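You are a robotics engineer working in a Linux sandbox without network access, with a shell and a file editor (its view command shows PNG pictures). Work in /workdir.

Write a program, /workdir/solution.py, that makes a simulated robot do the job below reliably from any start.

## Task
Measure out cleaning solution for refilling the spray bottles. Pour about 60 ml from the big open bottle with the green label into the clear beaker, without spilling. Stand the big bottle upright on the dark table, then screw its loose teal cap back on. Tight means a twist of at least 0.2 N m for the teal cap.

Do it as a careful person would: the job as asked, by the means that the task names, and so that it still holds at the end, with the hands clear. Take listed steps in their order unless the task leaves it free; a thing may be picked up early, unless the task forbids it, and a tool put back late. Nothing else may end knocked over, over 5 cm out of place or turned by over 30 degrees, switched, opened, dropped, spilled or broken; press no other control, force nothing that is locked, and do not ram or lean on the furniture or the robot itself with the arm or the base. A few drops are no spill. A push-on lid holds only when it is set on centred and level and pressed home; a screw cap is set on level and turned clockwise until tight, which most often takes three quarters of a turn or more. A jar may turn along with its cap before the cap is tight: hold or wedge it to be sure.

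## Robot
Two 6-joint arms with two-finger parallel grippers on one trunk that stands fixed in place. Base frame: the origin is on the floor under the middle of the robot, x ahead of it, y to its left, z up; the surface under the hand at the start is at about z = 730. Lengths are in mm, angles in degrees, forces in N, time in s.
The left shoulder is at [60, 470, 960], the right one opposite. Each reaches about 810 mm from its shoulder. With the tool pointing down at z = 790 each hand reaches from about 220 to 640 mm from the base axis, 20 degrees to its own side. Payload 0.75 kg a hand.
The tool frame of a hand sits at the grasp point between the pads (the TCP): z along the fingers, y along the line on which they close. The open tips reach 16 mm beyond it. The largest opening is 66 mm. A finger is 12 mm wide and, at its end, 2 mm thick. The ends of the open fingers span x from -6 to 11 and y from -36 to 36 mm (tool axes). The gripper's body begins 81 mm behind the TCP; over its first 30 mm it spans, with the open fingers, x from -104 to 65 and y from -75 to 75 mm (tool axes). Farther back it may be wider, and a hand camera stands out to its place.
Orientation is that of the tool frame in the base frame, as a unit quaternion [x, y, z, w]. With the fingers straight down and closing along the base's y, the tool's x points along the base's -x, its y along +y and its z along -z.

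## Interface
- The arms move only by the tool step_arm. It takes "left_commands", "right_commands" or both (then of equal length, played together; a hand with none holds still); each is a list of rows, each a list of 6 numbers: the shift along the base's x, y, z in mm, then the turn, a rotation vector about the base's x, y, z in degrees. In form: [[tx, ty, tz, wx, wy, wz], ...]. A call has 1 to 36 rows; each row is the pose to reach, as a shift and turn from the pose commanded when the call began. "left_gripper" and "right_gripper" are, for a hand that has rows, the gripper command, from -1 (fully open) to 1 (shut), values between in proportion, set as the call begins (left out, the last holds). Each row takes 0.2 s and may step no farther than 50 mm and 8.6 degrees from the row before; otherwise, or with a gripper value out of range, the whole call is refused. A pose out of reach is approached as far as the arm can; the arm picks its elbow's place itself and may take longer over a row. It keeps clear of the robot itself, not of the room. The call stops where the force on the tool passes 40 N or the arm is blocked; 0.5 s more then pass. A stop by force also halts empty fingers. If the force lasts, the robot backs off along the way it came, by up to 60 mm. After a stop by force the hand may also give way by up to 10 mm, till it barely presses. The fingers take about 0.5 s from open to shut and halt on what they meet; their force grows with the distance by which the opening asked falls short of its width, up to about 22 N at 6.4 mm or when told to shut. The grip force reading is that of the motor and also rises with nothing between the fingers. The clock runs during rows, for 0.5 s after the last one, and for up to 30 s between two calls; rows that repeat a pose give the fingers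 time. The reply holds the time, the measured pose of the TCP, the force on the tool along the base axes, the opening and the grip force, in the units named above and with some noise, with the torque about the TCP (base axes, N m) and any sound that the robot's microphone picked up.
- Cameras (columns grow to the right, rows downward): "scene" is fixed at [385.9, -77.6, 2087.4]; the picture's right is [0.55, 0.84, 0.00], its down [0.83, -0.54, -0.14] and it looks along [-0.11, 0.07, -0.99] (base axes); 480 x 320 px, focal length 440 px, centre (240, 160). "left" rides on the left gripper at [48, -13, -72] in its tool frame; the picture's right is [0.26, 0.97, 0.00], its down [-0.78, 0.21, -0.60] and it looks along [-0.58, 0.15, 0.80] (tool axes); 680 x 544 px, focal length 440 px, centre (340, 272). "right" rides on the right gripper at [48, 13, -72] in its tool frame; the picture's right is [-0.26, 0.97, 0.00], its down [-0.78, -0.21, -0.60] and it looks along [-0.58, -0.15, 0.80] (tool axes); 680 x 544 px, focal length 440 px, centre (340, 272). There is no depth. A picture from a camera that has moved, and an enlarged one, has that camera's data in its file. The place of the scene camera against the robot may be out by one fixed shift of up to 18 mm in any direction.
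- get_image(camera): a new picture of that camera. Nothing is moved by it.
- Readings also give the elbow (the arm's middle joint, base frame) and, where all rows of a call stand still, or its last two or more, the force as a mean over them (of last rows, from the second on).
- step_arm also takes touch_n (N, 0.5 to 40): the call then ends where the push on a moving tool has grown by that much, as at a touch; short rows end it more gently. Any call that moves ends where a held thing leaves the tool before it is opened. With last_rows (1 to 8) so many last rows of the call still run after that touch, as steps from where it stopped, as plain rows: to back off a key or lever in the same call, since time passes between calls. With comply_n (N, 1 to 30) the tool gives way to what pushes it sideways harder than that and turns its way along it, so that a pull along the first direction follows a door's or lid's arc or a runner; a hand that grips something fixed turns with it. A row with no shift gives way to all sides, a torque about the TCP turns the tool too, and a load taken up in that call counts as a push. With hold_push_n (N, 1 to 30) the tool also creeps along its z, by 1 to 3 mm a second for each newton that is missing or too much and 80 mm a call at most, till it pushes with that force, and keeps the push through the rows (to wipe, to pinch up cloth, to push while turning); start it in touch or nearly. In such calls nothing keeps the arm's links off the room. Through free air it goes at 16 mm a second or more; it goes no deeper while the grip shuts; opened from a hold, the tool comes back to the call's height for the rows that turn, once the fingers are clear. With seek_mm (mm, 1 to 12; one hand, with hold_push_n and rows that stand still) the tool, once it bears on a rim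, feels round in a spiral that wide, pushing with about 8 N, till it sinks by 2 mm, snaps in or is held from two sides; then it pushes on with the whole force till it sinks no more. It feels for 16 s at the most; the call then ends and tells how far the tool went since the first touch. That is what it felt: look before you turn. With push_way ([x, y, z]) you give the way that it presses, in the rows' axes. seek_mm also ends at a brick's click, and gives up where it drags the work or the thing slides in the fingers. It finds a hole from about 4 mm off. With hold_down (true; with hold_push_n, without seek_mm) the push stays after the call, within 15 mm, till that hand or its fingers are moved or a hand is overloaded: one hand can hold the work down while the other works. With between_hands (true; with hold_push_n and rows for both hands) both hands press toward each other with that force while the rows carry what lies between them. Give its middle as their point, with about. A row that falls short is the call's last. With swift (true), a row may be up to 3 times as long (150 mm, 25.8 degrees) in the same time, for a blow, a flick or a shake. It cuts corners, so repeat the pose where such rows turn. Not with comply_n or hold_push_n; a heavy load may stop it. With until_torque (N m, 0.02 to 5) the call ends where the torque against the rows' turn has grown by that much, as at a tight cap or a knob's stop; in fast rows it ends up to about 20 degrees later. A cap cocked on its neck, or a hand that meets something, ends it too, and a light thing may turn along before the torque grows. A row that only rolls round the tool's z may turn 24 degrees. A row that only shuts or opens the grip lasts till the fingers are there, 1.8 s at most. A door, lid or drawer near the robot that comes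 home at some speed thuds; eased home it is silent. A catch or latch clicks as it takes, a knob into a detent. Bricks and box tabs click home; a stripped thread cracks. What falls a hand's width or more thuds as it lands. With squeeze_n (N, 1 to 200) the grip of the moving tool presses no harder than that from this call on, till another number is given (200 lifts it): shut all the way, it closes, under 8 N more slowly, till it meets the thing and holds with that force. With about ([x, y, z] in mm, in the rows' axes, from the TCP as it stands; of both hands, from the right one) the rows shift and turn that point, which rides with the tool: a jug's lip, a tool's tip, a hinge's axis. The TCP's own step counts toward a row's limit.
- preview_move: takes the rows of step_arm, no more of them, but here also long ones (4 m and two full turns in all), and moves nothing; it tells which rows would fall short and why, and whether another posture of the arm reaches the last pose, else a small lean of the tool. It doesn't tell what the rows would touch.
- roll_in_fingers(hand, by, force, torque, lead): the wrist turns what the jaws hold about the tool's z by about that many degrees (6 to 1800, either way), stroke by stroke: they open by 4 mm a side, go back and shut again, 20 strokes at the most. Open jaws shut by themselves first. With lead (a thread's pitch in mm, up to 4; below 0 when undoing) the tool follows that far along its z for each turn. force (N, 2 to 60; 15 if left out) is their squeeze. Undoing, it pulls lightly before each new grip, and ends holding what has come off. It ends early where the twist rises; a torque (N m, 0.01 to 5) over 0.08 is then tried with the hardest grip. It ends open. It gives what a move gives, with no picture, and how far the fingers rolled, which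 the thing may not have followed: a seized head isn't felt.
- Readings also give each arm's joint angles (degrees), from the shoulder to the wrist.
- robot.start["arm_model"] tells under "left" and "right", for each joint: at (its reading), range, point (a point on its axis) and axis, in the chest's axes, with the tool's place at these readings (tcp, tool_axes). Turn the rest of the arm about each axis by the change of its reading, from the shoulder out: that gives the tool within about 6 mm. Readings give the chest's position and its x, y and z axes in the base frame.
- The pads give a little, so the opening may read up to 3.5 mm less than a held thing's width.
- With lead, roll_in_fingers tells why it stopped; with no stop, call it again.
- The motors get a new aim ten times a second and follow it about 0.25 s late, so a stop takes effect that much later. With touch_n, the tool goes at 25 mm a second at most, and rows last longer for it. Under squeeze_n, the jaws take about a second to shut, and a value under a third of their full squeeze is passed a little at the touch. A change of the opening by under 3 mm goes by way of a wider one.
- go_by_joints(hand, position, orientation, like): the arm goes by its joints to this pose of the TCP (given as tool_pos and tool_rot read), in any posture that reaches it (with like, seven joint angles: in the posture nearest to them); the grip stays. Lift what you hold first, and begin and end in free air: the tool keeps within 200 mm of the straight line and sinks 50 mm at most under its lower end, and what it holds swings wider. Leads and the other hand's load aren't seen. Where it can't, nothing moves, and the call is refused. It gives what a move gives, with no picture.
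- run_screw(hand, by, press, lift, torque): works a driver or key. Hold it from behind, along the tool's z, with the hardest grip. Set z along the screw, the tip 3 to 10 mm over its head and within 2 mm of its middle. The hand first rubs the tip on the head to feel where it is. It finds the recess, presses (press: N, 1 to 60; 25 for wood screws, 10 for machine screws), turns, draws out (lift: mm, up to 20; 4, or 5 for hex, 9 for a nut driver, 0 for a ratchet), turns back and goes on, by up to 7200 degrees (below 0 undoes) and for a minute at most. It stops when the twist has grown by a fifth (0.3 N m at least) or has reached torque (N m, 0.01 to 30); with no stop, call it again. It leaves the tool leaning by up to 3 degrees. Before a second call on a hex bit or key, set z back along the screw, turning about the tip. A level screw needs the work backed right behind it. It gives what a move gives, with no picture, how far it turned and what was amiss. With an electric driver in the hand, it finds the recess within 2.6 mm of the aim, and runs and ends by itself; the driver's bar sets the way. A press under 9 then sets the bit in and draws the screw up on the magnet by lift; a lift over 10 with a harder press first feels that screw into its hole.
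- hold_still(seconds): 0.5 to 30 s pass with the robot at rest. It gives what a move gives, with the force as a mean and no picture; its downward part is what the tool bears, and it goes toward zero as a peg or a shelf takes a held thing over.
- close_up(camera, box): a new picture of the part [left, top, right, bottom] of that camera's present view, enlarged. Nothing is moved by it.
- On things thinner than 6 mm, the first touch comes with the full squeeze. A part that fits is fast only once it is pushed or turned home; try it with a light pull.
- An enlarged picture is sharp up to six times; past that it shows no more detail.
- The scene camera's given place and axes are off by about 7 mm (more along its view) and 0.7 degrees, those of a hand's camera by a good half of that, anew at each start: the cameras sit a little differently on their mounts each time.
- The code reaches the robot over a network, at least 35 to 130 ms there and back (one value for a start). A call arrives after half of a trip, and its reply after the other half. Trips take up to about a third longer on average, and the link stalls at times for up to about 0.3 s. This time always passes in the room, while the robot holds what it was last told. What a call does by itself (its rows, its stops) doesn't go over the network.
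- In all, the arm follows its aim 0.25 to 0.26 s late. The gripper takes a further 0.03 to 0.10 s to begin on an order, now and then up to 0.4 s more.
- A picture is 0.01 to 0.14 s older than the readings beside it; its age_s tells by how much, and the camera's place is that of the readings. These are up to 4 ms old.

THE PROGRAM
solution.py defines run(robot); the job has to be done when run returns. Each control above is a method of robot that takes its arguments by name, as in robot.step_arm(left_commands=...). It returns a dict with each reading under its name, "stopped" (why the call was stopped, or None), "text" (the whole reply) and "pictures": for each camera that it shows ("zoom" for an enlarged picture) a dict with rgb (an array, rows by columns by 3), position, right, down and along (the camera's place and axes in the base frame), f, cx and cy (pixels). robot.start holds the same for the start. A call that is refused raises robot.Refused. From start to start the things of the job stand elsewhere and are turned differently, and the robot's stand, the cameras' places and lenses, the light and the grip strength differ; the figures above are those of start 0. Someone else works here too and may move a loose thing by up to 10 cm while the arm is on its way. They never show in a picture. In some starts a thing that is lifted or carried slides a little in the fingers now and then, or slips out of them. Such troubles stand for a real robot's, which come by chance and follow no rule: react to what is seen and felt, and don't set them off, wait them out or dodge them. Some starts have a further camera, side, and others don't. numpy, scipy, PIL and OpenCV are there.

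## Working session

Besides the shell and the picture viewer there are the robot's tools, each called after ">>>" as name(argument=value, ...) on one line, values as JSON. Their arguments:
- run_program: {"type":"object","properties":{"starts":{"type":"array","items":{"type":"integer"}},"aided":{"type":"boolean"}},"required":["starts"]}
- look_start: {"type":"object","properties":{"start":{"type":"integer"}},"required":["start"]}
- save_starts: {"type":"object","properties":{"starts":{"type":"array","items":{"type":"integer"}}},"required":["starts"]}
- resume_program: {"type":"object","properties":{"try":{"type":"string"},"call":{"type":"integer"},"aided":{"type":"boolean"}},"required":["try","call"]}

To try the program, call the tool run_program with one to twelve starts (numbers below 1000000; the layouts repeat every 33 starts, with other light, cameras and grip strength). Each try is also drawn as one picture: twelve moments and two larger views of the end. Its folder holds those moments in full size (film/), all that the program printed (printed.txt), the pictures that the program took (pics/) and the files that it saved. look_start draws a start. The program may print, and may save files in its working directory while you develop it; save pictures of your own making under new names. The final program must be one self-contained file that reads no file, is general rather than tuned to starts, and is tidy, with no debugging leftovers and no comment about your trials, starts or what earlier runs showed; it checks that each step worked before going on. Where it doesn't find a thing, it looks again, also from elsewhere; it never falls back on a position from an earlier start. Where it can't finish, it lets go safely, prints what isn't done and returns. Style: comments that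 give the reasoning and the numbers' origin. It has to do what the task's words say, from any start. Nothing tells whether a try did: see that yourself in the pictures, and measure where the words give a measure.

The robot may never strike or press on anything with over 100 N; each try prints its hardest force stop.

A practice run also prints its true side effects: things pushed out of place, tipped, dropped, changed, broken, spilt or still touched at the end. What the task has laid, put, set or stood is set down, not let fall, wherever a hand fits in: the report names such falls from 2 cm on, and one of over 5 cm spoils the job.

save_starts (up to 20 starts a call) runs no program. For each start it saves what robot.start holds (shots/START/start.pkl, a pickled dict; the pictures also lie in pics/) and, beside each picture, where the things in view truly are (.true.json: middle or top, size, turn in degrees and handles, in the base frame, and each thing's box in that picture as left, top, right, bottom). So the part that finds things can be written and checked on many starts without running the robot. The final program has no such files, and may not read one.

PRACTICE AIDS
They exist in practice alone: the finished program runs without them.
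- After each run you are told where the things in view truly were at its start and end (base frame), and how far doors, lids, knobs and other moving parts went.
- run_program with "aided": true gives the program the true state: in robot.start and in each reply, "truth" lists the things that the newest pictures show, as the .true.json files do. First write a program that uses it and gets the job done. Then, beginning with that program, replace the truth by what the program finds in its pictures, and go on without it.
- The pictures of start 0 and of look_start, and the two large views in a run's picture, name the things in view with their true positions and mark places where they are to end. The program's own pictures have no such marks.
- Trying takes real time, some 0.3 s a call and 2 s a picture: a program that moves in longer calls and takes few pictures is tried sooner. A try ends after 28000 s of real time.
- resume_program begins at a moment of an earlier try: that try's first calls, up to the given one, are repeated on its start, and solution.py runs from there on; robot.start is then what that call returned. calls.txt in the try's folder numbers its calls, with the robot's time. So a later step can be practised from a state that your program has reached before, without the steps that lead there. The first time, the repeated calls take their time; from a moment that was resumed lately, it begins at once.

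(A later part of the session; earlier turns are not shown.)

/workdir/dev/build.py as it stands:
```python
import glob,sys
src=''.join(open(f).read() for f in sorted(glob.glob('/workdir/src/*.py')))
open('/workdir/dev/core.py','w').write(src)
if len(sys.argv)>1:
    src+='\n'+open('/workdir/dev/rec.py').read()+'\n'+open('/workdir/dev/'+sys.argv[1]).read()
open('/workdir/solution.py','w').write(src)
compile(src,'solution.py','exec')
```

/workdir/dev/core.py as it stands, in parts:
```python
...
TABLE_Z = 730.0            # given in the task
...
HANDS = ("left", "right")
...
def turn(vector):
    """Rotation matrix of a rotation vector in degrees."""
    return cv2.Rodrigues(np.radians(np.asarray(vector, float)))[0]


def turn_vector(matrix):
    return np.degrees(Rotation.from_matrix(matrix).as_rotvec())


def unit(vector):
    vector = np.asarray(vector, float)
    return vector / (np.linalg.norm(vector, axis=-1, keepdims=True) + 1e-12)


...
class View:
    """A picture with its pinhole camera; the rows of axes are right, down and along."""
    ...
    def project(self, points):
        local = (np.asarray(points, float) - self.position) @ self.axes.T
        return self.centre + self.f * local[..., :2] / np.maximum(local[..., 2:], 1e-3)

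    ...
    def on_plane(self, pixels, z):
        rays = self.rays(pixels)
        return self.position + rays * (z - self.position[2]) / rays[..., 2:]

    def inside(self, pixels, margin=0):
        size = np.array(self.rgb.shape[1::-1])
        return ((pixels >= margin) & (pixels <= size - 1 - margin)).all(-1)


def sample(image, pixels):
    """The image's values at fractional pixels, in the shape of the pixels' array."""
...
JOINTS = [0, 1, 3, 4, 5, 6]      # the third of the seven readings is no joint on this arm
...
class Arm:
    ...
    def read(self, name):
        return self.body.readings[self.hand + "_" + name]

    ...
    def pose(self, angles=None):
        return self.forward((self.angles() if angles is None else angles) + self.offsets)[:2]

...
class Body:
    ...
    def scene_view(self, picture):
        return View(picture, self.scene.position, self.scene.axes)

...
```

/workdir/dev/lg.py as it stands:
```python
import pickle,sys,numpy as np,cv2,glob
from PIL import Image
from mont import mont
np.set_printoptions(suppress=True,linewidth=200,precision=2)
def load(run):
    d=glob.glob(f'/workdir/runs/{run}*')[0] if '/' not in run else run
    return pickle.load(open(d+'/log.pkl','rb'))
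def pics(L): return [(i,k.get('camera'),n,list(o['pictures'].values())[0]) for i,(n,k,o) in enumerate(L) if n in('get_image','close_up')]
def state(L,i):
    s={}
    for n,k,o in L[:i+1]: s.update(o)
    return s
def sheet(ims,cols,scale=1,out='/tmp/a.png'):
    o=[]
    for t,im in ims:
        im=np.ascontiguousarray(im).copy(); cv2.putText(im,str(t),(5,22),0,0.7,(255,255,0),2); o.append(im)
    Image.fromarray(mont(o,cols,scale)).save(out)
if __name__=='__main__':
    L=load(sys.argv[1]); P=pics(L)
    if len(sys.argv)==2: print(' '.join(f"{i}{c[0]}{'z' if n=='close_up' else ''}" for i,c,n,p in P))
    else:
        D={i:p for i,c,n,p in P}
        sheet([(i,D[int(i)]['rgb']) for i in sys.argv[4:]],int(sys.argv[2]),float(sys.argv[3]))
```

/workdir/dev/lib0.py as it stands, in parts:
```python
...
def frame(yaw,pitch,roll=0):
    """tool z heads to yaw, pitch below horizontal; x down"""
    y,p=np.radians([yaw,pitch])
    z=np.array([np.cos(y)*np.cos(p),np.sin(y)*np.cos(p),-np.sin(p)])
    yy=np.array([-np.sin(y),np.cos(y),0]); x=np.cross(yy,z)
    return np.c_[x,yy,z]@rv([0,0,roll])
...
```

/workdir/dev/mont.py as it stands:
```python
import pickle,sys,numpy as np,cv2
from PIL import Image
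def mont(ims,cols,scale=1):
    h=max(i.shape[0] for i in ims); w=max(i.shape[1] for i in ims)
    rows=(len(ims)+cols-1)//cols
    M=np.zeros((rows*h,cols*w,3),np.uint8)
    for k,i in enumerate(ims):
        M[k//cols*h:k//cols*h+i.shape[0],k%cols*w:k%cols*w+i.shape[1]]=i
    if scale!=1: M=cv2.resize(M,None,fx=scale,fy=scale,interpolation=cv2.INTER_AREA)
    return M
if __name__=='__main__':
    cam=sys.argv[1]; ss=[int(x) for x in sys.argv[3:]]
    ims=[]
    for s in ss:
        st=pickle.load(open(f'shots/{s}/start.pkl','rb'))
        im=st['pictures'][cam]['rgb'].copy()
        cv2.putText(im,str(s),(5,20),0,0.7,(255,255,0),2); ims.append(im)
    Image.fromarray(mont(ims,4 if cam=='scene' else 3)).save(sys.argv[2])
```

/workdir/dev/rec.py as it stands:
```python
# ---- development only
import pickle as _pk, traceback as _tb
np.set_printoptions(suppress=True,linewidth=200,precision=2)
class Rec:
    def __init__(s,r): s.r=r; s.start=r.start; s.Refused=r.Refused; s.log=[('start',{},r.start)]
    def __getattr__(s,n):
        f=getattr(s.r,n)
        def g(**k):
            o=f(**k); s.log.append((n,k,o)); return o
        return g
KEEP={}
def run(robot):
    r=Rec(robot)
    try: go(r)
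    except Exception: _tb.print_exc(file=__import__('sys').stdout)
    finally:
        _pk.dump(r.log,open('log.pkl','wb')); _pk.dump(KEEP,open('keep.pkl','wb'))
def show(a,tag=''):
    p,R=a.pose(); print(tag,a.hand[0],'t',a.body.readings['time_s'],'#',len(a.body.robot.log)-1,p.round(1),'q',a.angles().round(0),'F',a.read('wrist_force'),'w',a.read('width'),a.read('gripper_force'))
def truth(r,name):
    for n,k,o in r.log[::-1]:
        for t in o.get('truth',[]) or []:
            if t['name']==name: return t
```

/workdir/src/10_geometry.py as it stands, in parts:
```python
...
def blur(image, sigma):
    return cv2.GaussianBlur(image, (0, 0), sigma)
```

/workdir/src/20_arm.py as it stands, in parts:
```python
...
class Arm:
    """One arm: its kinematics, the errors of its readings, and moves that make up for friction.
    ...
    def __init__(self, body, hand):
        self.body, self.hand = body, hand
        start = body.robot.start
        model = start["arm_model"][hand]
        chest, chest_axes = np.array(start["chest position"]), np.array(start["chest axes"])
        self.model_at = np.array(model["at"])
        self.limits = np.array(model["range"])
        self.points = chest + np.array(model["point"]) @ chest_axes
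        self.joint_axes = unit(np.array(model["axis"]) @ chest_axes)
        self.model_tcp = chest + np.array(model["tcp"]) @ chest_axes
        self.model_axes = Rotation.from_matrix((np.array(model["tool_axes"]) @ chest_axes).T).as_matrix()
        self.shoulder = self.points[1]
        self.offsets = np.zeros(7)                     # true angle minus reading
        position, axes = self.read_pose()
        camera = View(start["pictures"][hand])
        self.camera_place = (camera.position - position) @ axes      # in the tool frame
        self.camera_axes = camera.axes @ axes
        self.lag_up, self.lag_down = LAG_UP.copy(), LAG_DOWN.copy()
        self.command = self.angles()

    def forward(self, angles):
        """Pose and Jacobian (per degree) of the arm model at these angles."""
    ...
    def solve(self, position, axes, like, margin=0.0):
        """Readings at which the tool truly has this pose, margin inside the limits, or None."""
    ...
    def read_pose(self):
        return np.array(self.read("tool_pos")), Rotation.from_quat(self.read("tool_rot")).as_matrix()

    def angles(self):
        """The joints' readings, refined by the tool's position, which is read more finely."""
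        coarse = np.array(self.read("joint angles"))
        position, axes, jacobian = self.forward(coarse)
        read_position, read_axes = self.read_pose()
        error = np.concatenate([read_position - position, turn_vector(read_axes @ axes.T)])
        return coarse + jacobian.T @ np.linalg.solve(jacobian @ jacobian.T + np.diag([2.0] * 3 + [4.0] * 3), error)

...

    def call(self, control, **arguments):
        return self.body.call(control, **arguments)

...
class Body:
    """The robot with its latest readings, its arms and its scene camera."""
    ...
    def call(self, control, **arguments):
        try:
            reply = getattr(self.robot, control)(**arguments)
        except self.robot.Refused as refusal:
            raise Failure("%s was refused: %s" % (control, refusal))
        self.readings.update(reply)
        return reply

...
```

View /tmp/a.png

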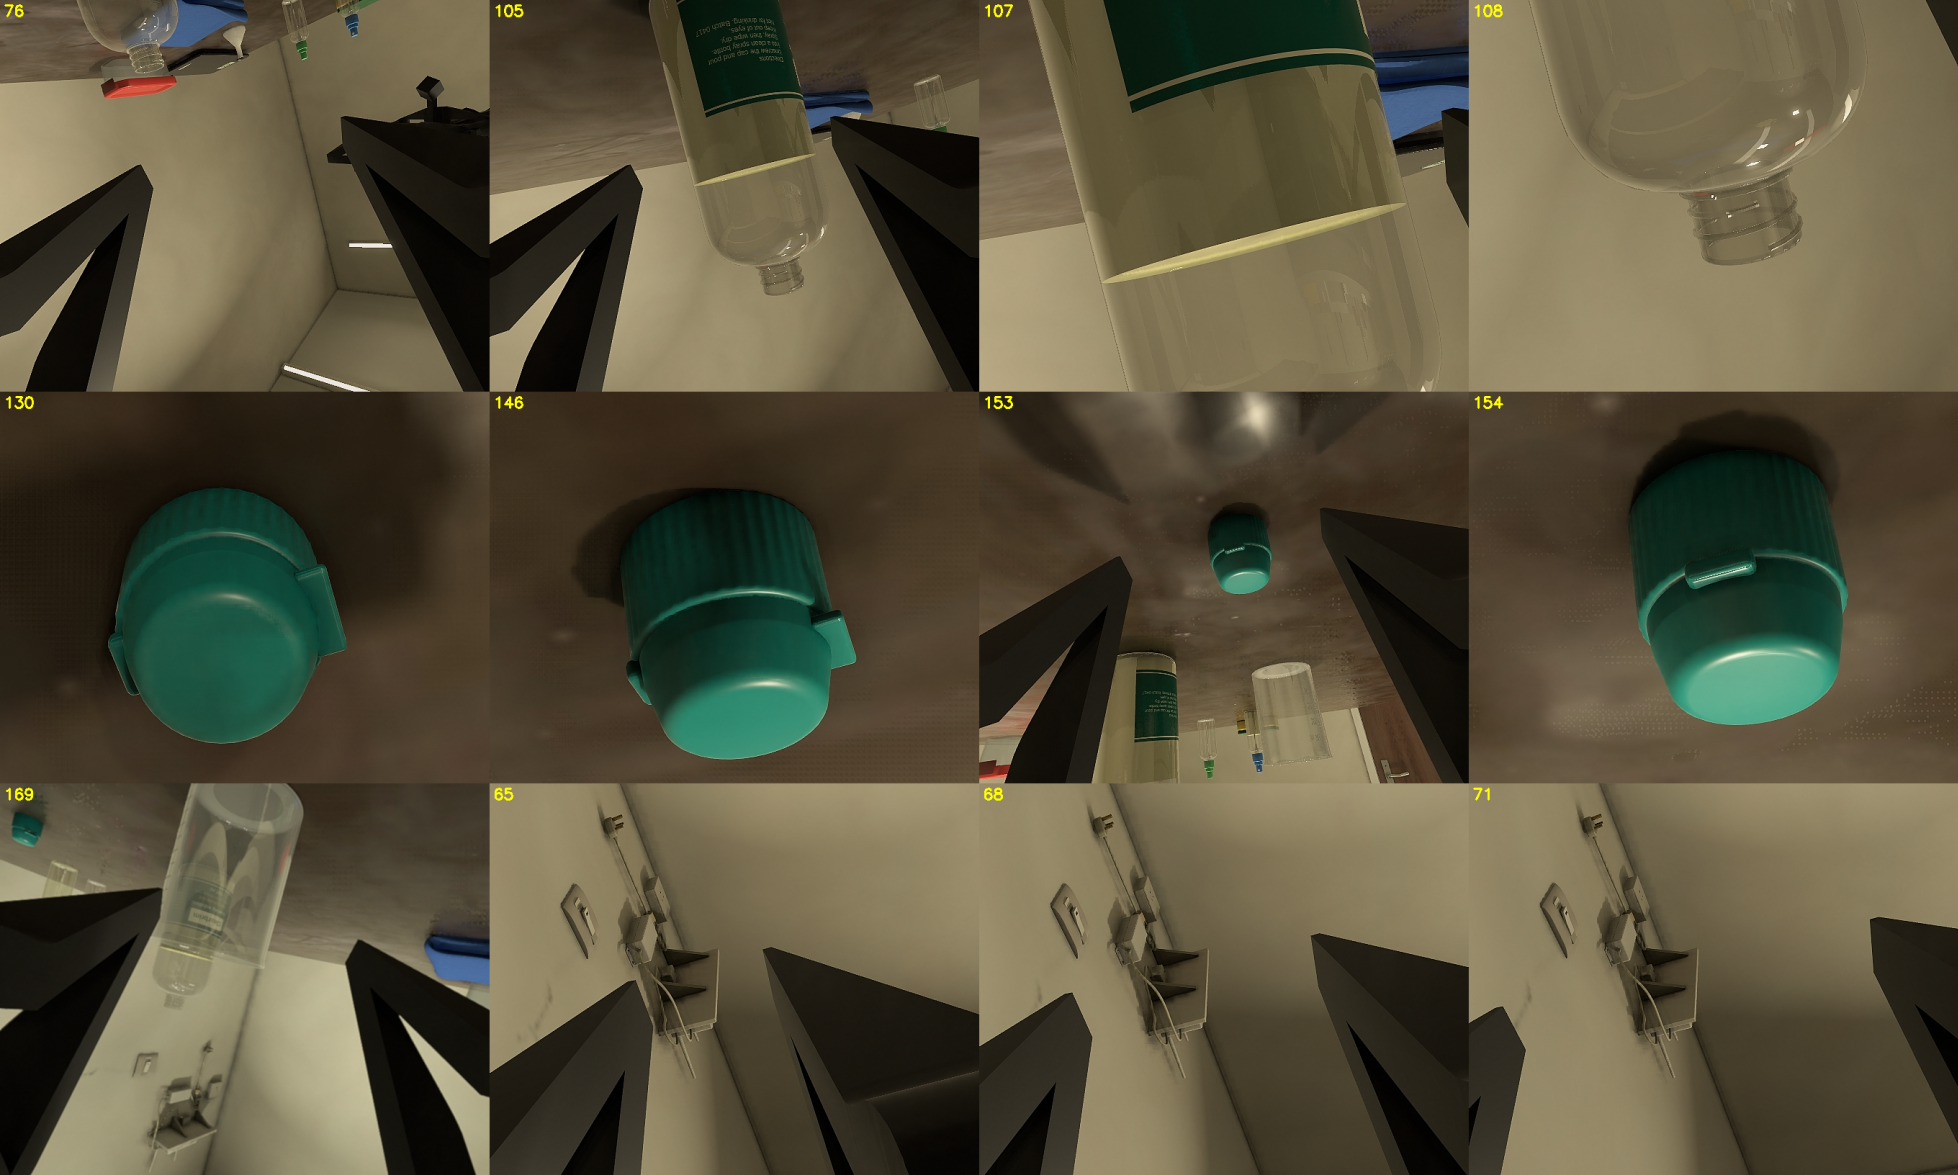

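```bash
cd /workdir
cat > dev/fing.py <<'E'
from lg import *
from core import *
from scipy.optimize import least_squares
L=load('007'); P={i:p for i,c,n,p in pics(L)}
class Fake: start=L[0][2]
b=Body(Fake)
for h,ids in(('right',(64,67,70)),('left',(35,38,41))):
    a=b.arms[h]; print(h,a.camera_place)
    for i in ids:
        g=P[i]['rgb'].astype(np.float32).mean(2); m=(blur(g,0.7)<0.62*np.median(g[:150])).astype(np.uint8)
        m=cv2.morphologyEx(m,cv2.MORPH_OPEN,np.ones((2,2)))
        cs=[c for c in cv2.findContours(m,cv2.RETR_EXTERNAL,cv2.CHAIN_APPROX_NONE)[0] if cv2.contourArea(c)>15000]
        print(i,state(L,i)[h+'_width'],[cv2.approxPolyDP(c,1.5,True)[:,0].tolist() for c in cs])
sheet([(i,np.clip(255*(P[i]['rgb']/200)**0.6,0,255).astype(np.uint8)) for i in(70,67,64,41,38,35)],3)
E
python3 dev/fing.py
```

```text
right [ 49.04  13.83 -71.42]
64 22.9 [[[346, 189], [343, 240], [338, 247], [331, 250], [338, 298], [338, 319], [344, 376], [349, 543], [679, 543], [679, 244], [665, 244], [667, 242], [666, 237], [660, 232], [662, 231], [661, 226], [663, 223], [667, 225], [669, 222], [668, 219], [656, 222], [632, 222], [582, 231], [540, 232], [539, 234], [384, 184], [377, 186], [380, 199], [379, 206], [373, 203], [373, 200], [354, 194]], [[259, 30], [260, 38], [295, 129], [294, 132], [291, 132], [289, 126], [286, 128], [286, 140], [291, 155], [289, 157], [285, 150], [282, 162], [277, 153], [273, 153], [270, 160], [271, 182], [278, 199], [280, 197], [283, 198], [290, 219], [291, 231], [287, 227], [281, 210], [274, 211], [49, 363], [34, 371], [18, 376], [0, 377], [0, 543], [53, 543], [53, 541], [60, 541], [63, 536], [77, 526], [86, 514], [82, 507], [51, 529], [47, 534], [43, 528], [50, 525], [81, 501], [83, 487], [92, 473], [175, 435], [186, 418], [187, 420], [168, 460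], [157, 490], [144, 543], [243, 543], [257, 421], [279, 410], [293, 248], [295, 245], [299, 251], [303, 251], [304, 247], [311, 253], [311, 258], [314, 257], [313, 252], [317, 250], [314, 248], [315, 243], [307, 223], [295, 209], [297, 208], [306, 217], [318, 243], [339, 238], [343, 185], [333, 188], [326, 186], [328, 184], [325, 181], [323, 172], [316, 163], [312, 146], [308, 143], [306, 133], [300, 126], [296, 109], [292, 105], [287, 88], [275, 66], [271, 53], [263, 42], [263, 36]]]
67 42.9 [[[240, 219], [228, 224], [0, 365], [0, 488], [10, 482], [105, 446], [169, 363], [170, 365], [113, 479], [100, 515], [93, 543], [184, 543], [204, 430], [209, 432], [221, 423], [231, 422], [255, 260], [255, 251]], [[346, 190], [343, 240], [339, 246], [331, 250], [337, 288], [346, 404], [349, 543], [679, 543], [679, 231], [656, 225], [679, 224], [679, 215], [671, 220], [669, 217], [651, 221], [653, 223], [649, 224], [426, 174], [421, 177], [427, 220], [420, 217], [407, 217], [406, 215], [391, 211], [387, 207], [378, 205], [365, 197], [360, 197], [354, 191]]]
70 66.0 [[[196, 230], [186, 233], [0, 340], [0, 468], [27, 459], [118, 361], [132, 349], [57, 486], [36, 543], [120, 543], [143, 450], [146, 453], [165, 437], [173, 433], [177, 434], [213, 265]], [[346, 190], [343, 239], [339, 246], [332, 248], [337, 288], [346, 404], [349, 543], [679, 543], [679, 191], [478, 162], [474, 164], [476, 200], [487, 225], [486, 228], [462, 226], [450, 222], [427, 220], [421, 217], [406, 217], [399, 211], [395, 212], [386, 207], [381, 207], [371, 200]]]
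left [ 48.04 -12.37 -72.84]
35 23.0 [[[0, 139], [0, 543], [205, 543], [247, 416], [249, 414], [254, 423], [262, 422], [267, 424], [270, 416], [277, 418], [281, 411], [292, 411], [296, 409], [295, 404], [323, 407], [369, 416], [376, 422], [374, 426], [394, 431], [393, 437], [396, 436], [400, 440], [405, 461], [418, 543], [679, 543], [679, 345], [649, 340], [431, 204], [415, 197], [401, 230], [415, 412], [403, 414], [379, 413], [331, 402], [320, 395], [321, 386], [318, 383], [314, 383], [314, 380], [307, 376], [304, 377], [305, 371], [293, 370], [287, 363], [288, 361], [280, 358], [284, 354], [281, 341], [277, 341], [273, 335], [311, 210], [320, 175], [319, 171], [311, 171], [123, 218], [93, 208], [88, 203], [80, 200], [55, 183], [17, 148]]]
38 42.6 [[[0, 137], [0, 530], [4, 530], [17, 521], [33, 514], [34, 516], [29, 522], [43, 521], [41, 543], [44, 542], [47, 525], [51, 520], [58, 522], [63, 520], [66, 528], [71, 531], [72, 539], [75, 534], [84, 537], [87, 543], [133, 543], [188, 412], [192, 425], [196, 423], [205, 426], [216, 422], [220, 425], [224, 423], [234, 424], [235, 422], [245, 425], [247, 423], [266, 425], [267, 422], [270, 424], [271, 420], [276, 416], [278, 418], [277, 423], [279, 424], [282, 417], [283, 419], [286, 418], [284, 413], [299, 410], [296, 408], [299, 405], [307, 405], [369, 416], [373, 419], [374, 427], [378, 427], [377, 424], [379, 423], [380, 428], [389, 432], [404, 458], [419, 543], [423, 543], [423, 534], [404, 421], [409, 417], [416, 419], [421, 428], [432, 428], [459, 433], [465, 436], [481, 543], [679, 543], [679, 473], [674, 472], [670, 468], [658, 448], [658, 442], [662, 439], [667, 439], [679, 449], [679, 334], [464, 210], [454, 207], [439, 238], [439, 247], [462, 409], [463, 428], [458, 429], [426, 421], [415, 413], [380, 413], [328, 401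], [324, 398], [321, 384], [317, 383], [314, 378], [310, 378], [303, 370], [305, 368], [299, 370], [287, 362], [285, 356], [287, 350], [285, 337], [280, 338], [277, 336], [275, 330], [276, 323], [271, 319], [270, 312], [267, 311], [269, 308], [266, 304], [262, 303], [264, 299], [259, 296], [249, 296], [250, 298], [245, 300], [240, 299], [246, 292], [238, 287], [239, 279], [270, 200], [276, 160], [271, 159], [85, 189], [65, 190], [29, 161], [28, 157], [21, 153], [19, 149]]]
41 66.0 [[[0, 138], [0, 543], [60, 543], [65, 540], [63, 536], [59, 535], [62, 532], [63, 526], [66, 528], [64, 532], [72, 534], [73, 539], [74, 535], [72, 534], [74, 532], [78, 536], [82, 536], [78, 533], [83, 533], [83, 528], [86, 529], [87, 534], [89, 530], [93, 530], [95, 524], [99, 525], [97, 523], [98, 519], [93, 517], [95, 513], [101, 515], [103, 511], [106, 514], [110, 509], [111, 511], [115, 510], [102, 506], [101, 510], [98, 507], [99, 503], [91, 505], [90, 503], [84, 503], [81, 505], [79, 501], [79, 491], [81, 488], [79, 489], [77, 486], [78, 480], [100, 437], [102, 438], [102, 447], [107, 447], [101, 450], [101, 452], [108, 451], [110, 454], [110, 451], [113, 449], [122, 449], [123, 451], [130, 452], [134, 449], [137, 451], [139, 448], [142, 451], [143, 447], [152, 450], [160, 443], [169, 443], [181, 434], [189, 431], [192, 432], [191, 430], [194, 427], [196, 429], [202, 425], [208, 427], [213, 423], [224, 425], [228, 422], [233, 424], [247, 424], [251, 422], [255, 424], [268, 424], [275, 418], [277, 423], [283, 415], [279, 412], [282, 410], [284, 412], [296, 411], [295, 405], [297, 403], [371, 416], [374, 427], [381, 426], [393, 435], [393, 440], [398, 442], [398, 447], [405, 461], [419, 543], [423, 543], [422, 529], [404, 423], [408, 417], [416, 419], [420, 428], [434, 428], [508, 444], [514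, 451], [518, 448], [539, 543], [679, 543], [679, 472], [669, 467], [658, 448], [658, 441], [663, 437], [669, 437], [679, 449], [678, 313], [506, 220], [498, 218], [480, 251], [516, 435], [499, 436], [469, 429], [463, 430], [424, 420], [413, 412], [382, 413], [338, 403], [325, 398], [323, 391], [320, 389], [321, 384], [309, 378], [304, 369], [296, 369], [286, 359], [287, 357], [284, 356], [286, 343], [274, 327], [274, 322], [271, 320], [272, 316], [266, 310], [267, 306], [264, 298], [256, 297], [254, 299], [252, 297], [249, 300], [243, 300], [241, 297], [246, 291], [242, 291], [235, 285], [225, 283], [187, 262], [190, 252], [222, 187], [225, 147], [215, 146], [29, 161], [20, 151]]]
```

View /tmp/a.png

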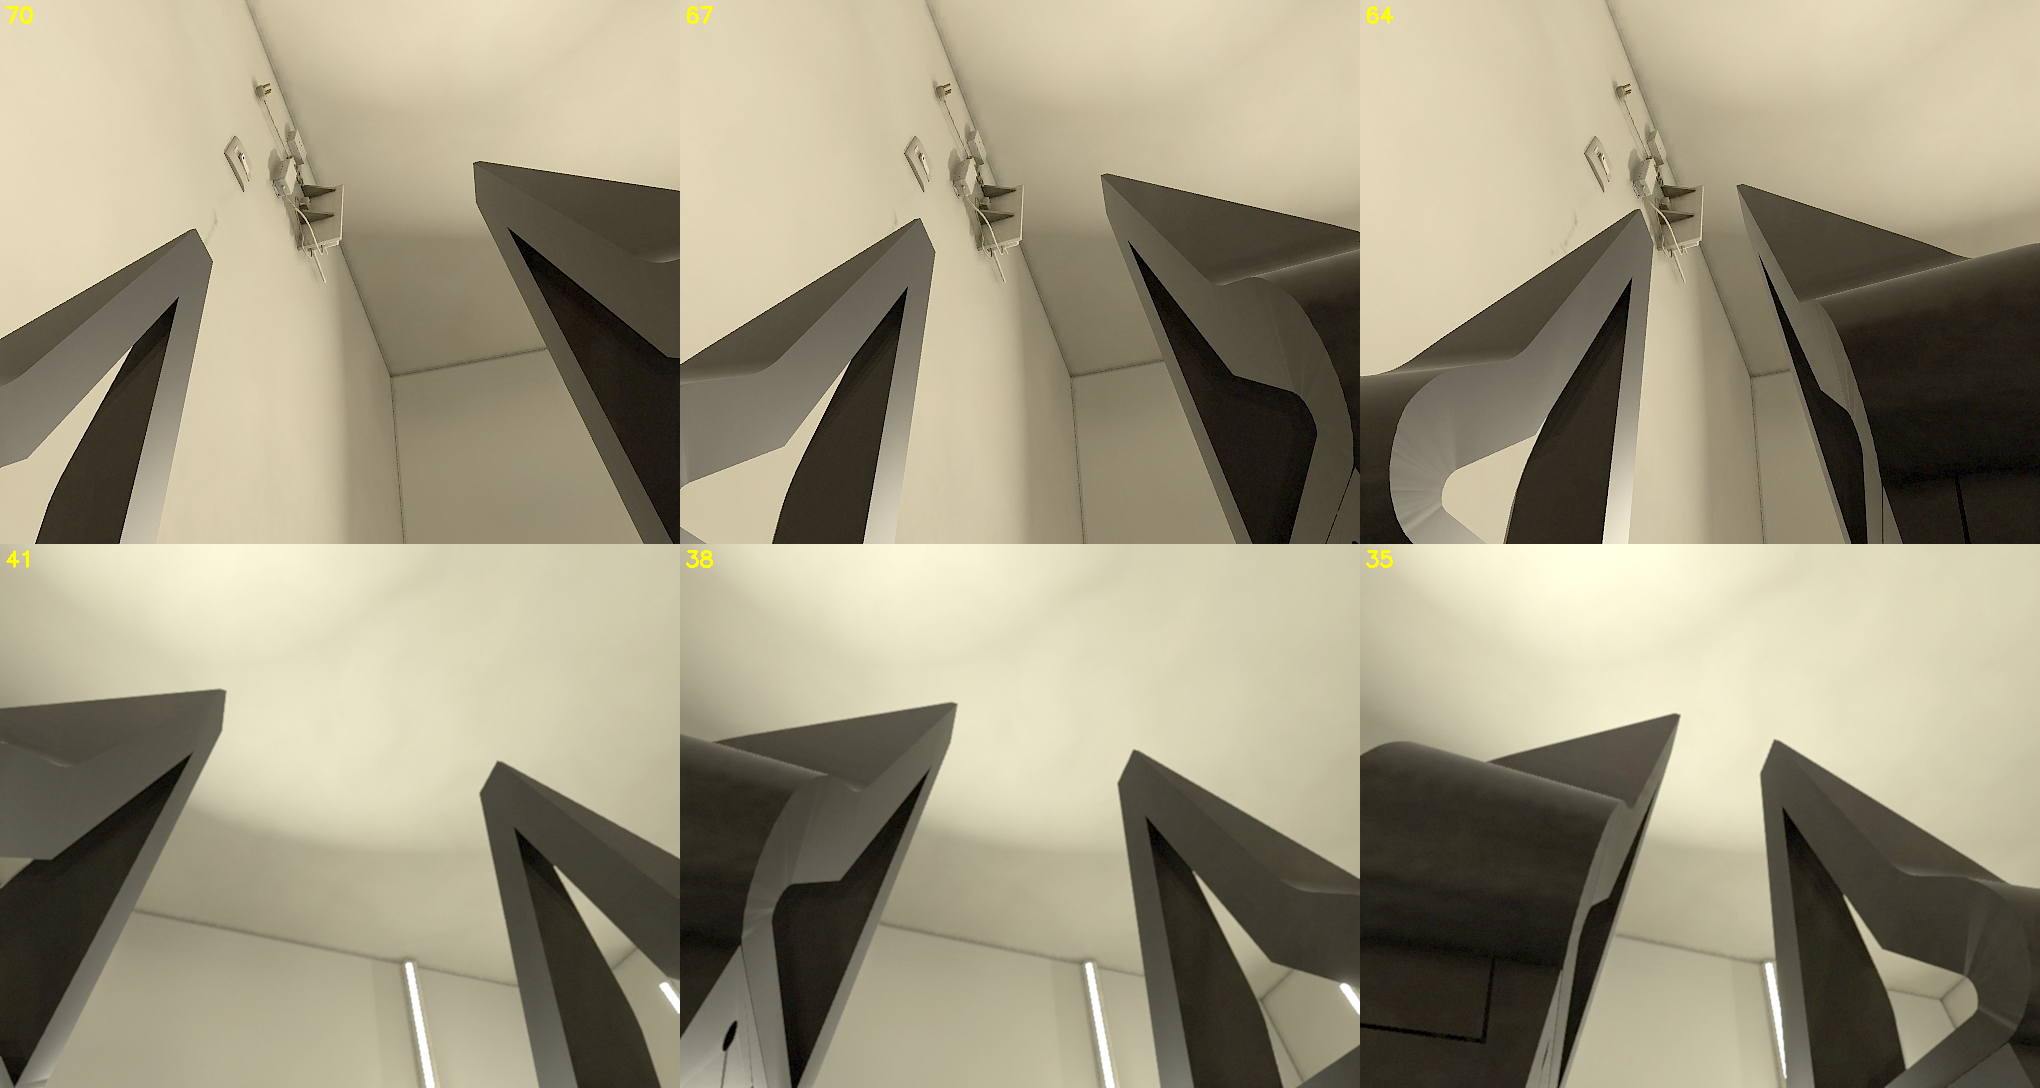

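```bash
cd /workdir; cat > dev/fing.py <<'E'
from lg import *
from core import *
L=load('007'); P={i:p for i,c,n,p in pics(L)}
class Fake: start=L[0][2]
b=Body(Fake)
def edges(v,w):
    xa,k,t,k2,k3,toe=v[:6]; E=[]
    for s in(-1,1):
        A=np.array([xa,s*w/2,16]);B=np.array([-xa,s*w/2,16])
        E+=[(A,B),(B,B+[-k*40,s*toe*40,-40]),(A+[0,s*t,0],A+[k2*35,s*(t+k3*35),-35])]
    return E
def view(v,h,i):
    o=6+6*(h=='left'); a=b.arms[h]
    return View(P[i],a.camera_place+v[o:o+3],a.camera_axes@turn(v[o+3:o+6]))
man={('right',70):[(195,229),(213,261),(120,543),(0,340),(474,163),(476,200),(648,543),(679,191)],
('right',67):[(240,219),(255,251),(184,543),(0,365),(421,176),(426,205),(580,543),(679,231)],
('left',41):[(225,147),(222,187),(35,543),(0,165),(498,218),(480,250),(539,543),(678,313)]}
def ld(u,a,c): d=unit(c-a); return (u-a)@np.array([-d[1],d[0]])
prior=lambda v: np.r_[v[6:9]/4,v[9:12]/.4,v[12:15]/4,v[15:18]/.4,(v[2]-1.5),v[5]*100]
def f(v):
    r=[]
    for (h,i),u in man.items():
        V=view(v,h,i); E=edges(v,state(L,i)[h+'_width']); u=np.array(u,float)
        for s in(0,1):
            e=[V.project(np.array(x)) for x in E[3*s:3*s+3]]
            r+=[*(e[0][0]-u[4*s]),*(e[0][1]-u[4*s+1]),ld(u[4*s+2],*e[1]),ld(u[4*s+3],*e[2])]
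    return np.r_[r,prior(v)]
v=least_squares(f,np.r_[5,.3,1.5,.3,.3,0,np.zeros(12)]).x; print(v)
ids=[('right',i) for i in(64,67,70,68,71)]+[('left',i) for i in(35,38,41,39,42)]
for it,rad in enumerate((6,3,2)):
    obs=[]
    for h,i in ids:
        V=view(v,h,i); w=state(L,i)[h+'_width']; g=blur(np.log(P[i]['rgb'].astype(np.float32).mean(2)+5),0.8); g=blur(P[i]['rgb'].astype(np.float32).mean(2),0.8)
        for k,e in enumerate(edges(v,w)):
            if w<30 and k%3==2: continue
            a,c=V.project(np.array(e)); d=unit(c-a); n=np.array([-d[1],d[0]]); t=np.linspace(.15,.85,10)[:,None]; u=a+(c-a)*t; u=u[V.inside(u,8)]
            s=np.arange(-rad,rad+.01,.1); pr=np.abs(sample(g,u[:,None]+(s[:,None]+.7)*n)-sample(g,u[:,None]+(s[:,None]-.7)*n))
            obs.append((h,i,w,k,u+s[pr.argmax(1)][:,None]*n))
    def f(v): return np.concatenate([ld(u,*view(v,h,i).project(np.array(edges(v,w)[k]))) for h,i,w,k,u in obs]+[prior(v)])
    s=least_squares(f,v,loss='soft_l1',f_scale=.5); v=s.x; print(np.round(v,3).tolist(),np.median(np.abs(s.fun)))
E
python3 dev/fing.py
```

```text
[ 4.6   0.33  2.93  0.18  0.48  0.12 -1.79  3.08 -2.29 -1.34 -0.5  -0.06 -0.09 -5.41 -6.85 -0.52  0.84  0.68]
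[4.941, 0.34, 2.309, 0.2, 0.445, 0.102, -0.007, 1.508, -3.811, -0.491, -0.1, 0.233, -1.276, -4.317, -6.125, -0.864, 0.215, 0.33] 0.33388518612810575
[4.873, 0.368, 2.559, 0.199, 0.447, 0.105, 0.294, 1.16, -3.908, -0.326, -0.005, 0.317, -1.489, -4.393, -6.042, -0.798, 0.09, 0.29] 0.19579894638186623
[4.864, 0.364, 2.633, 0.201, 0.442, 0.103, 0.313, 1.173, -3.883, -0.328, 0.012, 0.306, -1.475, -4.325, -6.07, -0.833, 0.082, 0.28] 0.2023288372516558
```

```bash
cd /workdir
cat > src/30_calibration.py <<'E'
# ---------------------------------------------------------------- edges

def log_colours(view, sigma=0.8):
    """Logarithms make contrast independent of light and exposure; 8 damps the grain in the dark."""
    return blur(np.log(view.rgb.astype(np.float32) + 8), sigma)


def line_points(view, first, last, count):
    """Pixels along a straight edge in space, and their normals."""
    pixels = view.project(first + (last - first) * np.linspace(0.1, 0.9, count)[:, None])
    along = unit(pixels[-1] - pixels[0])
    return pixels, np.tile([-along[1], along[0]], (count, 1))


def steps_across(image, pixels, normals, reach, spacing=0.5):
    """The offsets, and at each the image's step over 2 px along the normals."""
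    offsets = np.arange(-reach, reach + 0.01, spacing)
    places = pixels[:, None] + offsets[:, None] * normals[:, None]
    return offsets, sample(image, places + normals[:, None]) - sample(image, places - normals[:, None])


# ---------------------------------------------------------------- the fingers in their own camera

TIP_Z = 16.0               # given: the tips reach this far beyond the TCP


def finger_edges(width):
    """The straight edges that outline the fingers in the hand's camera (tool frame), as
    triangulated from pictures at three openings: the tip, the inner side and the back."""
    edges = []
    for side in (-1, 1):
        tip = np.array([0, side * width / 2, TIP_Z])
        edges += [(tip + [4.9, 0, 0], tip - [4.9, 0, 0]),
                  (tip - [4.9, 0, 0], tip + [-19.5, side * 4.1, -40]),
                  (tip + [4.9, side * 2.6, 0], tip + [11.9, side * 18.1, -35])]
    return edges


def finger_mask(arm, picture, width, margin=7):
    """Where the fingers hide the picture."""
    view = View(picture, arm.camera_place, arm.camera_axes)
    mask = np.zeros(view.rgb.shape[:2], np.uint8)
    edges = finger_edges(width)
    for tip, inner, back in (edges[:3], edges[3:]):
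        corners = [view.project(np.array(edge)) for edge in (inner, back)]
        outline = [pixel for first, last in corners for pixel in (first, first + 10 * (last - first))]
        cv2.fillConvexPoly(mask, cv2.convexHull(np.int32(outline + [view.project(tip[0])])), 1)
    return cv2.dilate(mask, np.ones((2 * margin + 1,) * 2, np.uint8)) > 0


def find_finger_edges(arm, pictures, width):
    """Pixels on each finger edge. The fingers stay put while the background changes, so their
    edges add up over the pictures."""
    image = blur(np.mean([np.log(p["rgb"].astype(np.float32).mean(2) + 8) for p in pictures], 0), 1.0)
    edges = finger_edges(width)

    def outline(place):
        view = View(pictures[0], place, arm.camera_axes)
        pixels, normals = map(np.concatenate, zip(*[line_points(view, *edge, 12) for edge in edges]))
        middles = view.project([[0, -width / 2 - 8, -5], [0, width / 2 + 8, -5]]).repeat(36, 0)
        return pixels, normals * np.sign(((pixels - middles) * normals).sum(1))[:, None], view.inside(pixels, 4)

    place = arm.camera_place
    for reach, spacing in ((9, 1.5), (1.5, 0.5)):      # the mount is off by about 4 mm
        smooth = blur(image, 1.5 * spacing)
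        shifts = np.mgrid[(slice(-reach, reach + 0.01, spacing),) * 3].reshape(3, -1).T
        pixels, normals, seen = outline(place)
        # Over so few millimetres the pixels move in proportion.
        motion = np.stack([outline(place + axis)[0] - outline(place - axis)[0] for axis in np.eye(3)]) / 2
        places = (pixels + np.einsum("sa,apc->spc", shifts, motion))[:, seen]
        steps = sample(smooth, places + 2 * normals[seen]) - sample(smooth, places - 2 * normals[seen])
        place = place + shifts[np.clip(steps, 0, 0.4).sum(1).argmax()]
    pixels, normals, seen = outline(place)
    offsets, steps = steps_across(image, pixels, normals, 4, 0.2)
    found = pixels + offsets[steps.argmax(1)][:, None] * normals
    good = seen & (steps.max(1) > 0.05)
    return [(edge, found[k * 12:k * 12 + 12][good[k * 12:k * 12 + 12]]) for k, edge in enumerate(edges)]


# ---------------------------------------------------------------- the table seen from above

PLAN_CORNER = np.array([130.0, -700.0])    # the plan covers what the arms can reach of the table
PLAN_MM = 1.5                              # a pixel's size; its rows run along x, its columns along y
PLAN_SHAPE = (560, 940)


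def plan_pixels(points):
    return (np.asarray(points, float)[..., 1::-1] - PLAN_CORNER[::-1]) / PLAN_MM


def plan_points(pixels, z=TABLE_Z):
    flat = PLAN_CORNER + np.asarray(pixels, float)[..., ::-1] * PLAN_MM
    return np.concatenate([flat, np.full_like(flat[..., :1], z)], -1)


def to_plan(view, image, z=TABLE_Z, hidden=None):
    """The image laid on the level plane at height z, and where the view shows that plane."""
    camera = np.array([[view.f, 0, view.centre[0]], [0, view.f, view.centre[1]], [0, 0, 1]])
    origin = np.append(PLAN_CORNER, z) - view.position
    mapping = camera @ view.axes @ np.column_stack([[0, PLAN_MM, 0], [PLAN_MM, 0, 0], origin])
    flags = cv2.INTER_LINEAR | cv2.WARP_INVERSE_MAP
    plan = cv2.warpPerspective(image, mapping, PLAN_SHAPE[::-1], flags=flags, borderMode=cv2.BORDER_REPLICATE)
    # Views flatter than 25 degrees show the table too foreshortened.
    rays = view.rays(np.mgrid[:image.shape[0], :image.shape[1]][::-1].transpose(1, 2, 0))
    usable = unit(rays)[..., 2] < -np.sin(np.radians(25))
    if hidden is not None:
        usable &= ~hidden
    seen = cv2.warpPerspective(usable.astype(np.float32), mapping, PLAN_SHAPE[::-1], flags=flags) > 0.99
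    return plan, seen


def masked_blur(image, mask, sigma):
    mask = mask.astype(np.float32)
    return blur(image * mask, sigma) / (blur(mask, sigma) + 1e-6)


def marbling(view, hidden=None):
    """The table's pattern of 3 to 15 mm at even contrast, and where it shows. Contrast over 5 %
    comes from things or glare, which differ from view to view."""
    grey, seen = to_plan(view, blur(view.rgb.astype(np.float32).sum(2), 0.6), hidden=hidden)
    grey = np.log(grey + 10)
    pattern = masked_blur(grey, seen, 1.0) - masked_blur(grey, seen, 4.0)
    contrast = np.sqrt(masked_blur(pattern ** 2, seen, 5.0))
    seen &= contrast < 0.05
    return (np.clip(pattern / (contrast + 0.002), -2.5, 2.5) * seen).astype(np.float32), seen


def match_marbling(view, hidden, table, reach_mm, half=16):
    """Pairs of a pixel in the view and the pixel of the table's plan that shows the same spot."""
    pattern, seen = marbling(view, hidden)
    reach = int(reach_mm / PLAN_MM)
    padded = np.pad(table, reach)
    pairs = []
    for row in range(half, PLAN_SHAPE[0] - half, half):
        for column in range(half, PLAN_SHAPE[1] - half, half):
            patch = np.s_[row - half:row + half + 1, column - half:column + half + 1]
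            if seen[patch].mean() < 0.8 or np.count_nonzero(table[patch]) < 2 * half ** 2:
                continue
            window = padded[row - half:row + half + 2 * reach + 1, column - half:column + half + 2 * reach + 1]
            likeness = cv2.matchTemplate(window, pattern[patch], cv2.TM_CCORR) / (pattern[patch] ** 2).sum()
            j, i = np.unravel_index(likeness.argmax(), likeness.shape)
            if likeness[j, i] > 0.35 and 0 < min(i, j) and max(i, j) < 2 * reach:
                fine = [(a - c) / (2 * (a - 2 * b + c) - 1e-9)        # the top of a parabola
                        for a, b, c in (likeness[j, i - 1:i + 2], likeness[j - 1:j + 2, i])]
                pairs.append([column, row, column + i - reach + fine[0], row + j - reach + fine[1]])
    pairs = np.array(pairs).reshape(-1, 4)
    if len(pairs) >= 12:
        _, agree = cv2.findHomography(pairs[:, :2], pairs[:, 2:], cv2.RANSAC, 1.5)
        if agree is not None and agree.sum() >= 12:
            pairs = pairs[agree.ravel() > 0]
            return view.project(plan_points(pairs[:, :2])), pairs[:, 2:]
    return np.zeros((0, 2)), np.zeros((0, 2))


def calibrate(body, tiles, shots):
    """Find the errors of the joints' readings and of the three cameras' places.

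    The readings are off by up to 6 degrees, mostly as a fixed offset in each joint. The hands'
    cameras see the same marbling as the scene camera (tiles), so the offsets are those that make
    all views (shots: arm, readings, picture) agree; the fingers tie each camera to its tool."""
    scene = body.scene
    patterns = [marbling(body.scene_view(tile)) for tile in tiles]
    table = (sum(p for p, _ in patterns) / np.maximum(sum(s.astype(int) for _, s in patterns), 1)).astype(np.float32)
    arms = list(body.arms.values())
    mounts = [(arm.camera_place, arm.camera_axes) for arm in arms]
    fingers = [find_finger_edges(arm, [s[2] for s in shots if s[0] is arm], arm.read("width")) for arm in arms]
    # The stated sizes of the errors: scene camera (mm, degrees); then joints and camera of each arm.
    spread = np.array([15] * 3 + [0.7] * 3 + ([1.5, 1, 1, 3, 3, 3] + [4] * 3 + [0.4] * 3) * 2)

    def apply(errors):
        body.scene = View(scene.picture, scene.position + errors[:3], scene.axes @ turn(errors[3:6]))
        for arm, (place, axes), own in zip(arms, mounts, errors[6:].reshape(2, 12)):
            arm.offsets[JOINTS] = own[:6]
            arm.camera_place, arm.camera_axes = place + own[6:9], axes @ turn(own[9:])

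    def misfit(errors, matches):
        apply(errors)
        parts = [errors / spread]
        for (arm, angles, picture), (pixels, scene_pixels) in zip(shots, matches):
            # One picture's matches share its small unmodelled error, so many count for little more than few.
            weight = min(1.0, 5 / np.sqrt(len(pixels) + 1))
            spots = body.scene.on_plane(scene_pixels, TABLE_Z)
            parts.append(weight * (arm.view(picture, angles).project(spots) - pixels).ravel())
        for arm, edges in zip(arms, fingers):
            view = View(body.robot.start["pictures"][arm.hand], arm.camera_place, arm.camera_axes)
            for edge, pixels in edges:
                ends, normals = line_points(view, *edge, 2)
                parts.append((pixels - ends[0]) @ normals[0])
        return np.concatenate(parts)

    errors = np.zeros(len(spread))
    for reach in (66, 12):         # at first 6 degrees and the scene camera's shift may add up
        fitted, matches = body.scene, []
        for arm, angles, picture in shots:
            view = arm.view(picture, angles)
            # The table's plan was drawn with the scene camera as given: shift the view into that frame.
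            spin = scene.axes.T @ fitted.axes
            middle = fitted.on_plane(fitted.centre, TABLE_Z)
            view = View(picture, scene.on_plane(scene.centre, TABLE_Z) + (view.position - middle), view.axes)
            pixels, spots = match_marbling(view, finger_mask(arm, picture, arm.read("width")), table, reach)
            matches.append((pixels, scene.project(plan_points(spots))))
        errors = least_squares(misfit, errors, args=(matches,), loss="soft_l1", x_scale=spread, max_nfev=30).x
        apply(errors)
    return errors, matches, misfit(errors, matches)


E
python3 dev/build.py e1.py; cat > dev/cal.py <<'E'
from lg import *
from core import *
import time
def offline(L,n=None):
    class Fake: start=L[0][2]
    b=Body(Fake); tiles=[];shots=[]
    for h in HANDS: shots.append((b.arms[h],b.arms[h].angles(),Fake.start['pictures'][h]))
    for i,c,k,p in pics(L):
        if c=='scene' and k=='close_up' and len(shots)==2: tiles.append(p)
        elif c in HANDS and k=='get_image':
            b.readings=state(L,i); a=b.arms[c]
            if a.angles()[5]>0 and a.read('width')>65 and a.pose()[0][2]>900: shots.append((a,a.angles(),p))
    b.readings=dict(Fake.start)
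    return b,tiles,shots
if __name__=='__main__':
    L=load(sys.argv[1]); b,tiles,shots=offline(L); t=time.time()
    e,m,r=calibrate(b,tiles,shots); print(time.time()-t); print(e[:6],e[6:18],e[18:],sep='\n'); print([len(x[0]) for x in m])
    for (a,q,p),(u,s) in zip(shots,m):
        if len(u): d=a.view(p,q).project(b.scene.on_plane(s,730))-u; print(a.hand[0],d.mean(0),d.std(0),end=' | ')
    print([a.camera_place for a in b.arms.values()])
    pickle.dump((b.scene.position,b.scene.axes,[(a.offsets,a.camera_place,a.camera_axes) for a in b.arms.values()]),open(f'/tmp/cal{sys.argv[1]}.pkl','wb'))
def restore(run):
    L=load(run)
    class Fake: start=L[0][2]
    b=Body(Fake); b.scene.position,b.scene.axes,A=pickle.load(open(f'/tmp/cal{run}.pkl','rb'))
    for a,x in zip(b.arms.values(),A): a.offsets,a.camera_place,a.camera_axes=x
    def view(i):
        b.readings=state(L,i); n,k,o=L[i]; p=list(o['pictures'].values())[0]
        return b.scene_view(p) if k['camera']=='scene' else b.arms[k['camera']].view(p)
    return L,b,view
E
python3 dev/cal.py 007
```

```text
18.02193021774292
[-6.29  1.82 -2.43 -0.33 -0.05  0.1 ]
[-0.92 -0.52  0.48  1.84  0.57  1.68 -2.04 -4.52 -6.42 -0.74 -0.39  0.34]
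[-0.05 -0.17  0.23  1.01 -1.1   1.76 -0.35  1.2  -4.63 -0.3  -0.6   0.28]
[184, 132, 116, 105, 91, 75, 189, 27, 78, 67, 109, 54, 163, 27]
l [-0.37  0.79] [0.45 0.32] | r [0.15 0.56] [0.34 0.53] | l [ 0.33 -0.33] [0.51 0.48] | l [-0.26  0.44] [0.58 1.42] | l [ 0.58 -0.37] [0.87 0.54] | l [-0.3  -0.32] [0.42 0.44] | l [ 1.08 -0.12] [0.4  1.36] | l [-0.49 -1.4 ] [0.61 0.81] | r [-0.13  0.78] [0.42 0.39] | r [ 0.29 -0.58] [0.76 1.46] | r [-0.26 -0.18] [0.47 0.54] | r [-0.04 -0.63] [0.59 0.46] | r [-0.57  0.01] [0.44 1.54] | r [ 0.46 -0.78] [0.51 0.35] | [array([ 45.99, -16.89, -79.26]), array([ 48.69,  15.03, -76.05])]
```

```bash
cd /workdir; python3 - <<'E'
import re
s=open('src/20_arm.py').read()
s=s.replace('''        self.camera_axes = camera.axes @ axes
''','''        self.camera_axes = camera.axes @ axes
        self.given_mount = (self.camera_place, self.camera_axes)
''')
a=s.index('    def angles(self):'); b=s.index('    def call(self, control, **arguments):\n        return')
s=s[:a]+'''    def angles(self, picture=None):
        """The joints' readings, refined by the tool's position, which is read more finely, or
        still better by the place that a picture of this hand states for its camera."""
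        coarse = np.array(self.read("joint angles"))
        position, axes, jacobian = self.forward(coarse)
        read_position, read_axes = self.read_pose()
        rounding = [2.0] * 3 + [4.0] * 3               # variances, as multiples of the joints'
        if picture is not None:
            camera = View(picture)
            read_axes = camera.axes.T @ self.given_mount[1]
            read_position, rounding = camera.position - read_axes @ self.given_mount[0], [0.1] * 3 + [0.01] * 3
        error = np.concatenate([read_position - position, turn_vector(read_axes @ axes.T)])
        return coarse + jacobian.T @ np.linalg.solve(jacobian @ jacobian.T + np.diag(rounding), error)

    def pose(self, angles=None):
        return self.forward((self.angles() if angles is None else angles) + self.offsets)[:2]

    def view(self, picture, angles=None):
        """A picture of this hand's camera, with the camera's true place."""
        position, axes = self.pose(self.angles(picture) if angles is None else angles)
        return View(picture, position + axes @ self.camera_place, self.camera_axes @ axes.T)

    def look(self):
        return self.view(self.body.robot.get_image(camera=self.hand)["pictures"][self.hand])

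'''+s[b:]
open('src/20_arm.py','w').write(s)
s=open('dev/cal.py').read().replace("shots.append((a,a.angles(),p))","shots.append((a,a.angles(p),p))")
open('dev/cal.py','w').write(s)
E
python3 dev/build.py e1.py; python3 dev/cal.py 007; cat > dev/t.py <<'E'
from lg import *
from core import *
import core
D={h:[] for h in HANDS}
for s in range(40):
    class Fake: start=pickle.load(open(f'/workdir/shots/{s}/start.pkl','rb'))
    b=Body(Fake)
    for h,a in b.arms.items():
        p=Fake.start['pictures'][h]; E=find_finger_edges(a,[p],a.read('width'))
        def f(v):
            V=View(p,a.camera_place+v[:3],a.camera_axes@turn(v[3:])); r=[v/np.array([4,4,4,.4,.4,.4])]
            for e,u in E: ends,n=line_points(V,*e,2); r.append((u-ends[0])@n[0])
            return np.concatenate(r)
        o=least_squares(f,np.zeros(6),loss='soft_l1'); D[h].append(np.r_[a.camera_place,o.x,np.median(abs(o.fun))])
for h in HANDS:
    d=np.array(D[h]); print(h,'given',d[:,:3].mean(0),d[:,:3].std(0),'delta',d[:,3:].mean(0),d[:,3:].std(0),'true sd',(d[:,:3]+d[:,3:6]).std(0),np.abs(d[:,3:]).max(0))
E
python3 dev/t.py
```

```text
16.41858196258545
[-7.33  0.13 -1.78 -0.41 -0.02  0.29]
[-0.8  -0.53  0.39  1.76  0.58  1.49 -2.2  -4.94 -6.39 -0.55 -0.47  0.45]
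[-0.19 -0.2   0.16  0.98 -0.91  1.94 -0.56  0.65 -5.   -0.05 -0.87  0.45]
[187, 132, 116, 107, 95, 73, 188, 24, 80, 67, 109, 55, 162, 27]
l [-0.69  0.68] [0.54 0.39] | r [0.57 0.66] [0.42 0.54] | l [ 0.3  -0.04] [0.56 0.52] | l [0.06 0.52] [0.61 1.43] | l [ 1.01 -0.38] [0.93 0.54] | l [-0.32 -0.51] [0.53 0.43] | l [0.64 0.05] [0.42 1.37] | l [-0.31 -1.72] [0.57 0.64] | r [-0.22  0.63] [0.51 0.39] | r [ 0.09 -0.84] [1.   1.69] | r [-0.82 -0.22] [0.47 0.49] | r [ 0.4  -0.82] [0.67 0.44] | r [-0.31  0.62] [0.46 2.19] | r [ 0.34 -1.12] [0.55 0.34] | [array([ 45.84, -17.31, -79.23]), array([ 48.48,  14.47, -76.42])]
left given [ 48.32 -12.85 -72.81] [0.42 0.37 0.14] delta [-3.9  -0.78  0.3   0.03 -0.02 -0.02  0.19] [3.18 2.82 3.1  0.31 0.19 0.29 0.08] true sd [3.16 2.72 3.09] [10.45  6.14  7.14  1.09  0.51  0.65  0.53]
right given [ 48.28  12.68 -71.31] [1.13 1.33 0.21] delta [-3.52  0.07 -1.37 -0.08 -0.01 -0.12  0.22] [3.01 2.16 3.43 0.25 0.2  0.25 0.08] true sd [3.01 1.78 3.42] [11.28  4.45  7.91  0.51  0.45  0.76  0.56]
```

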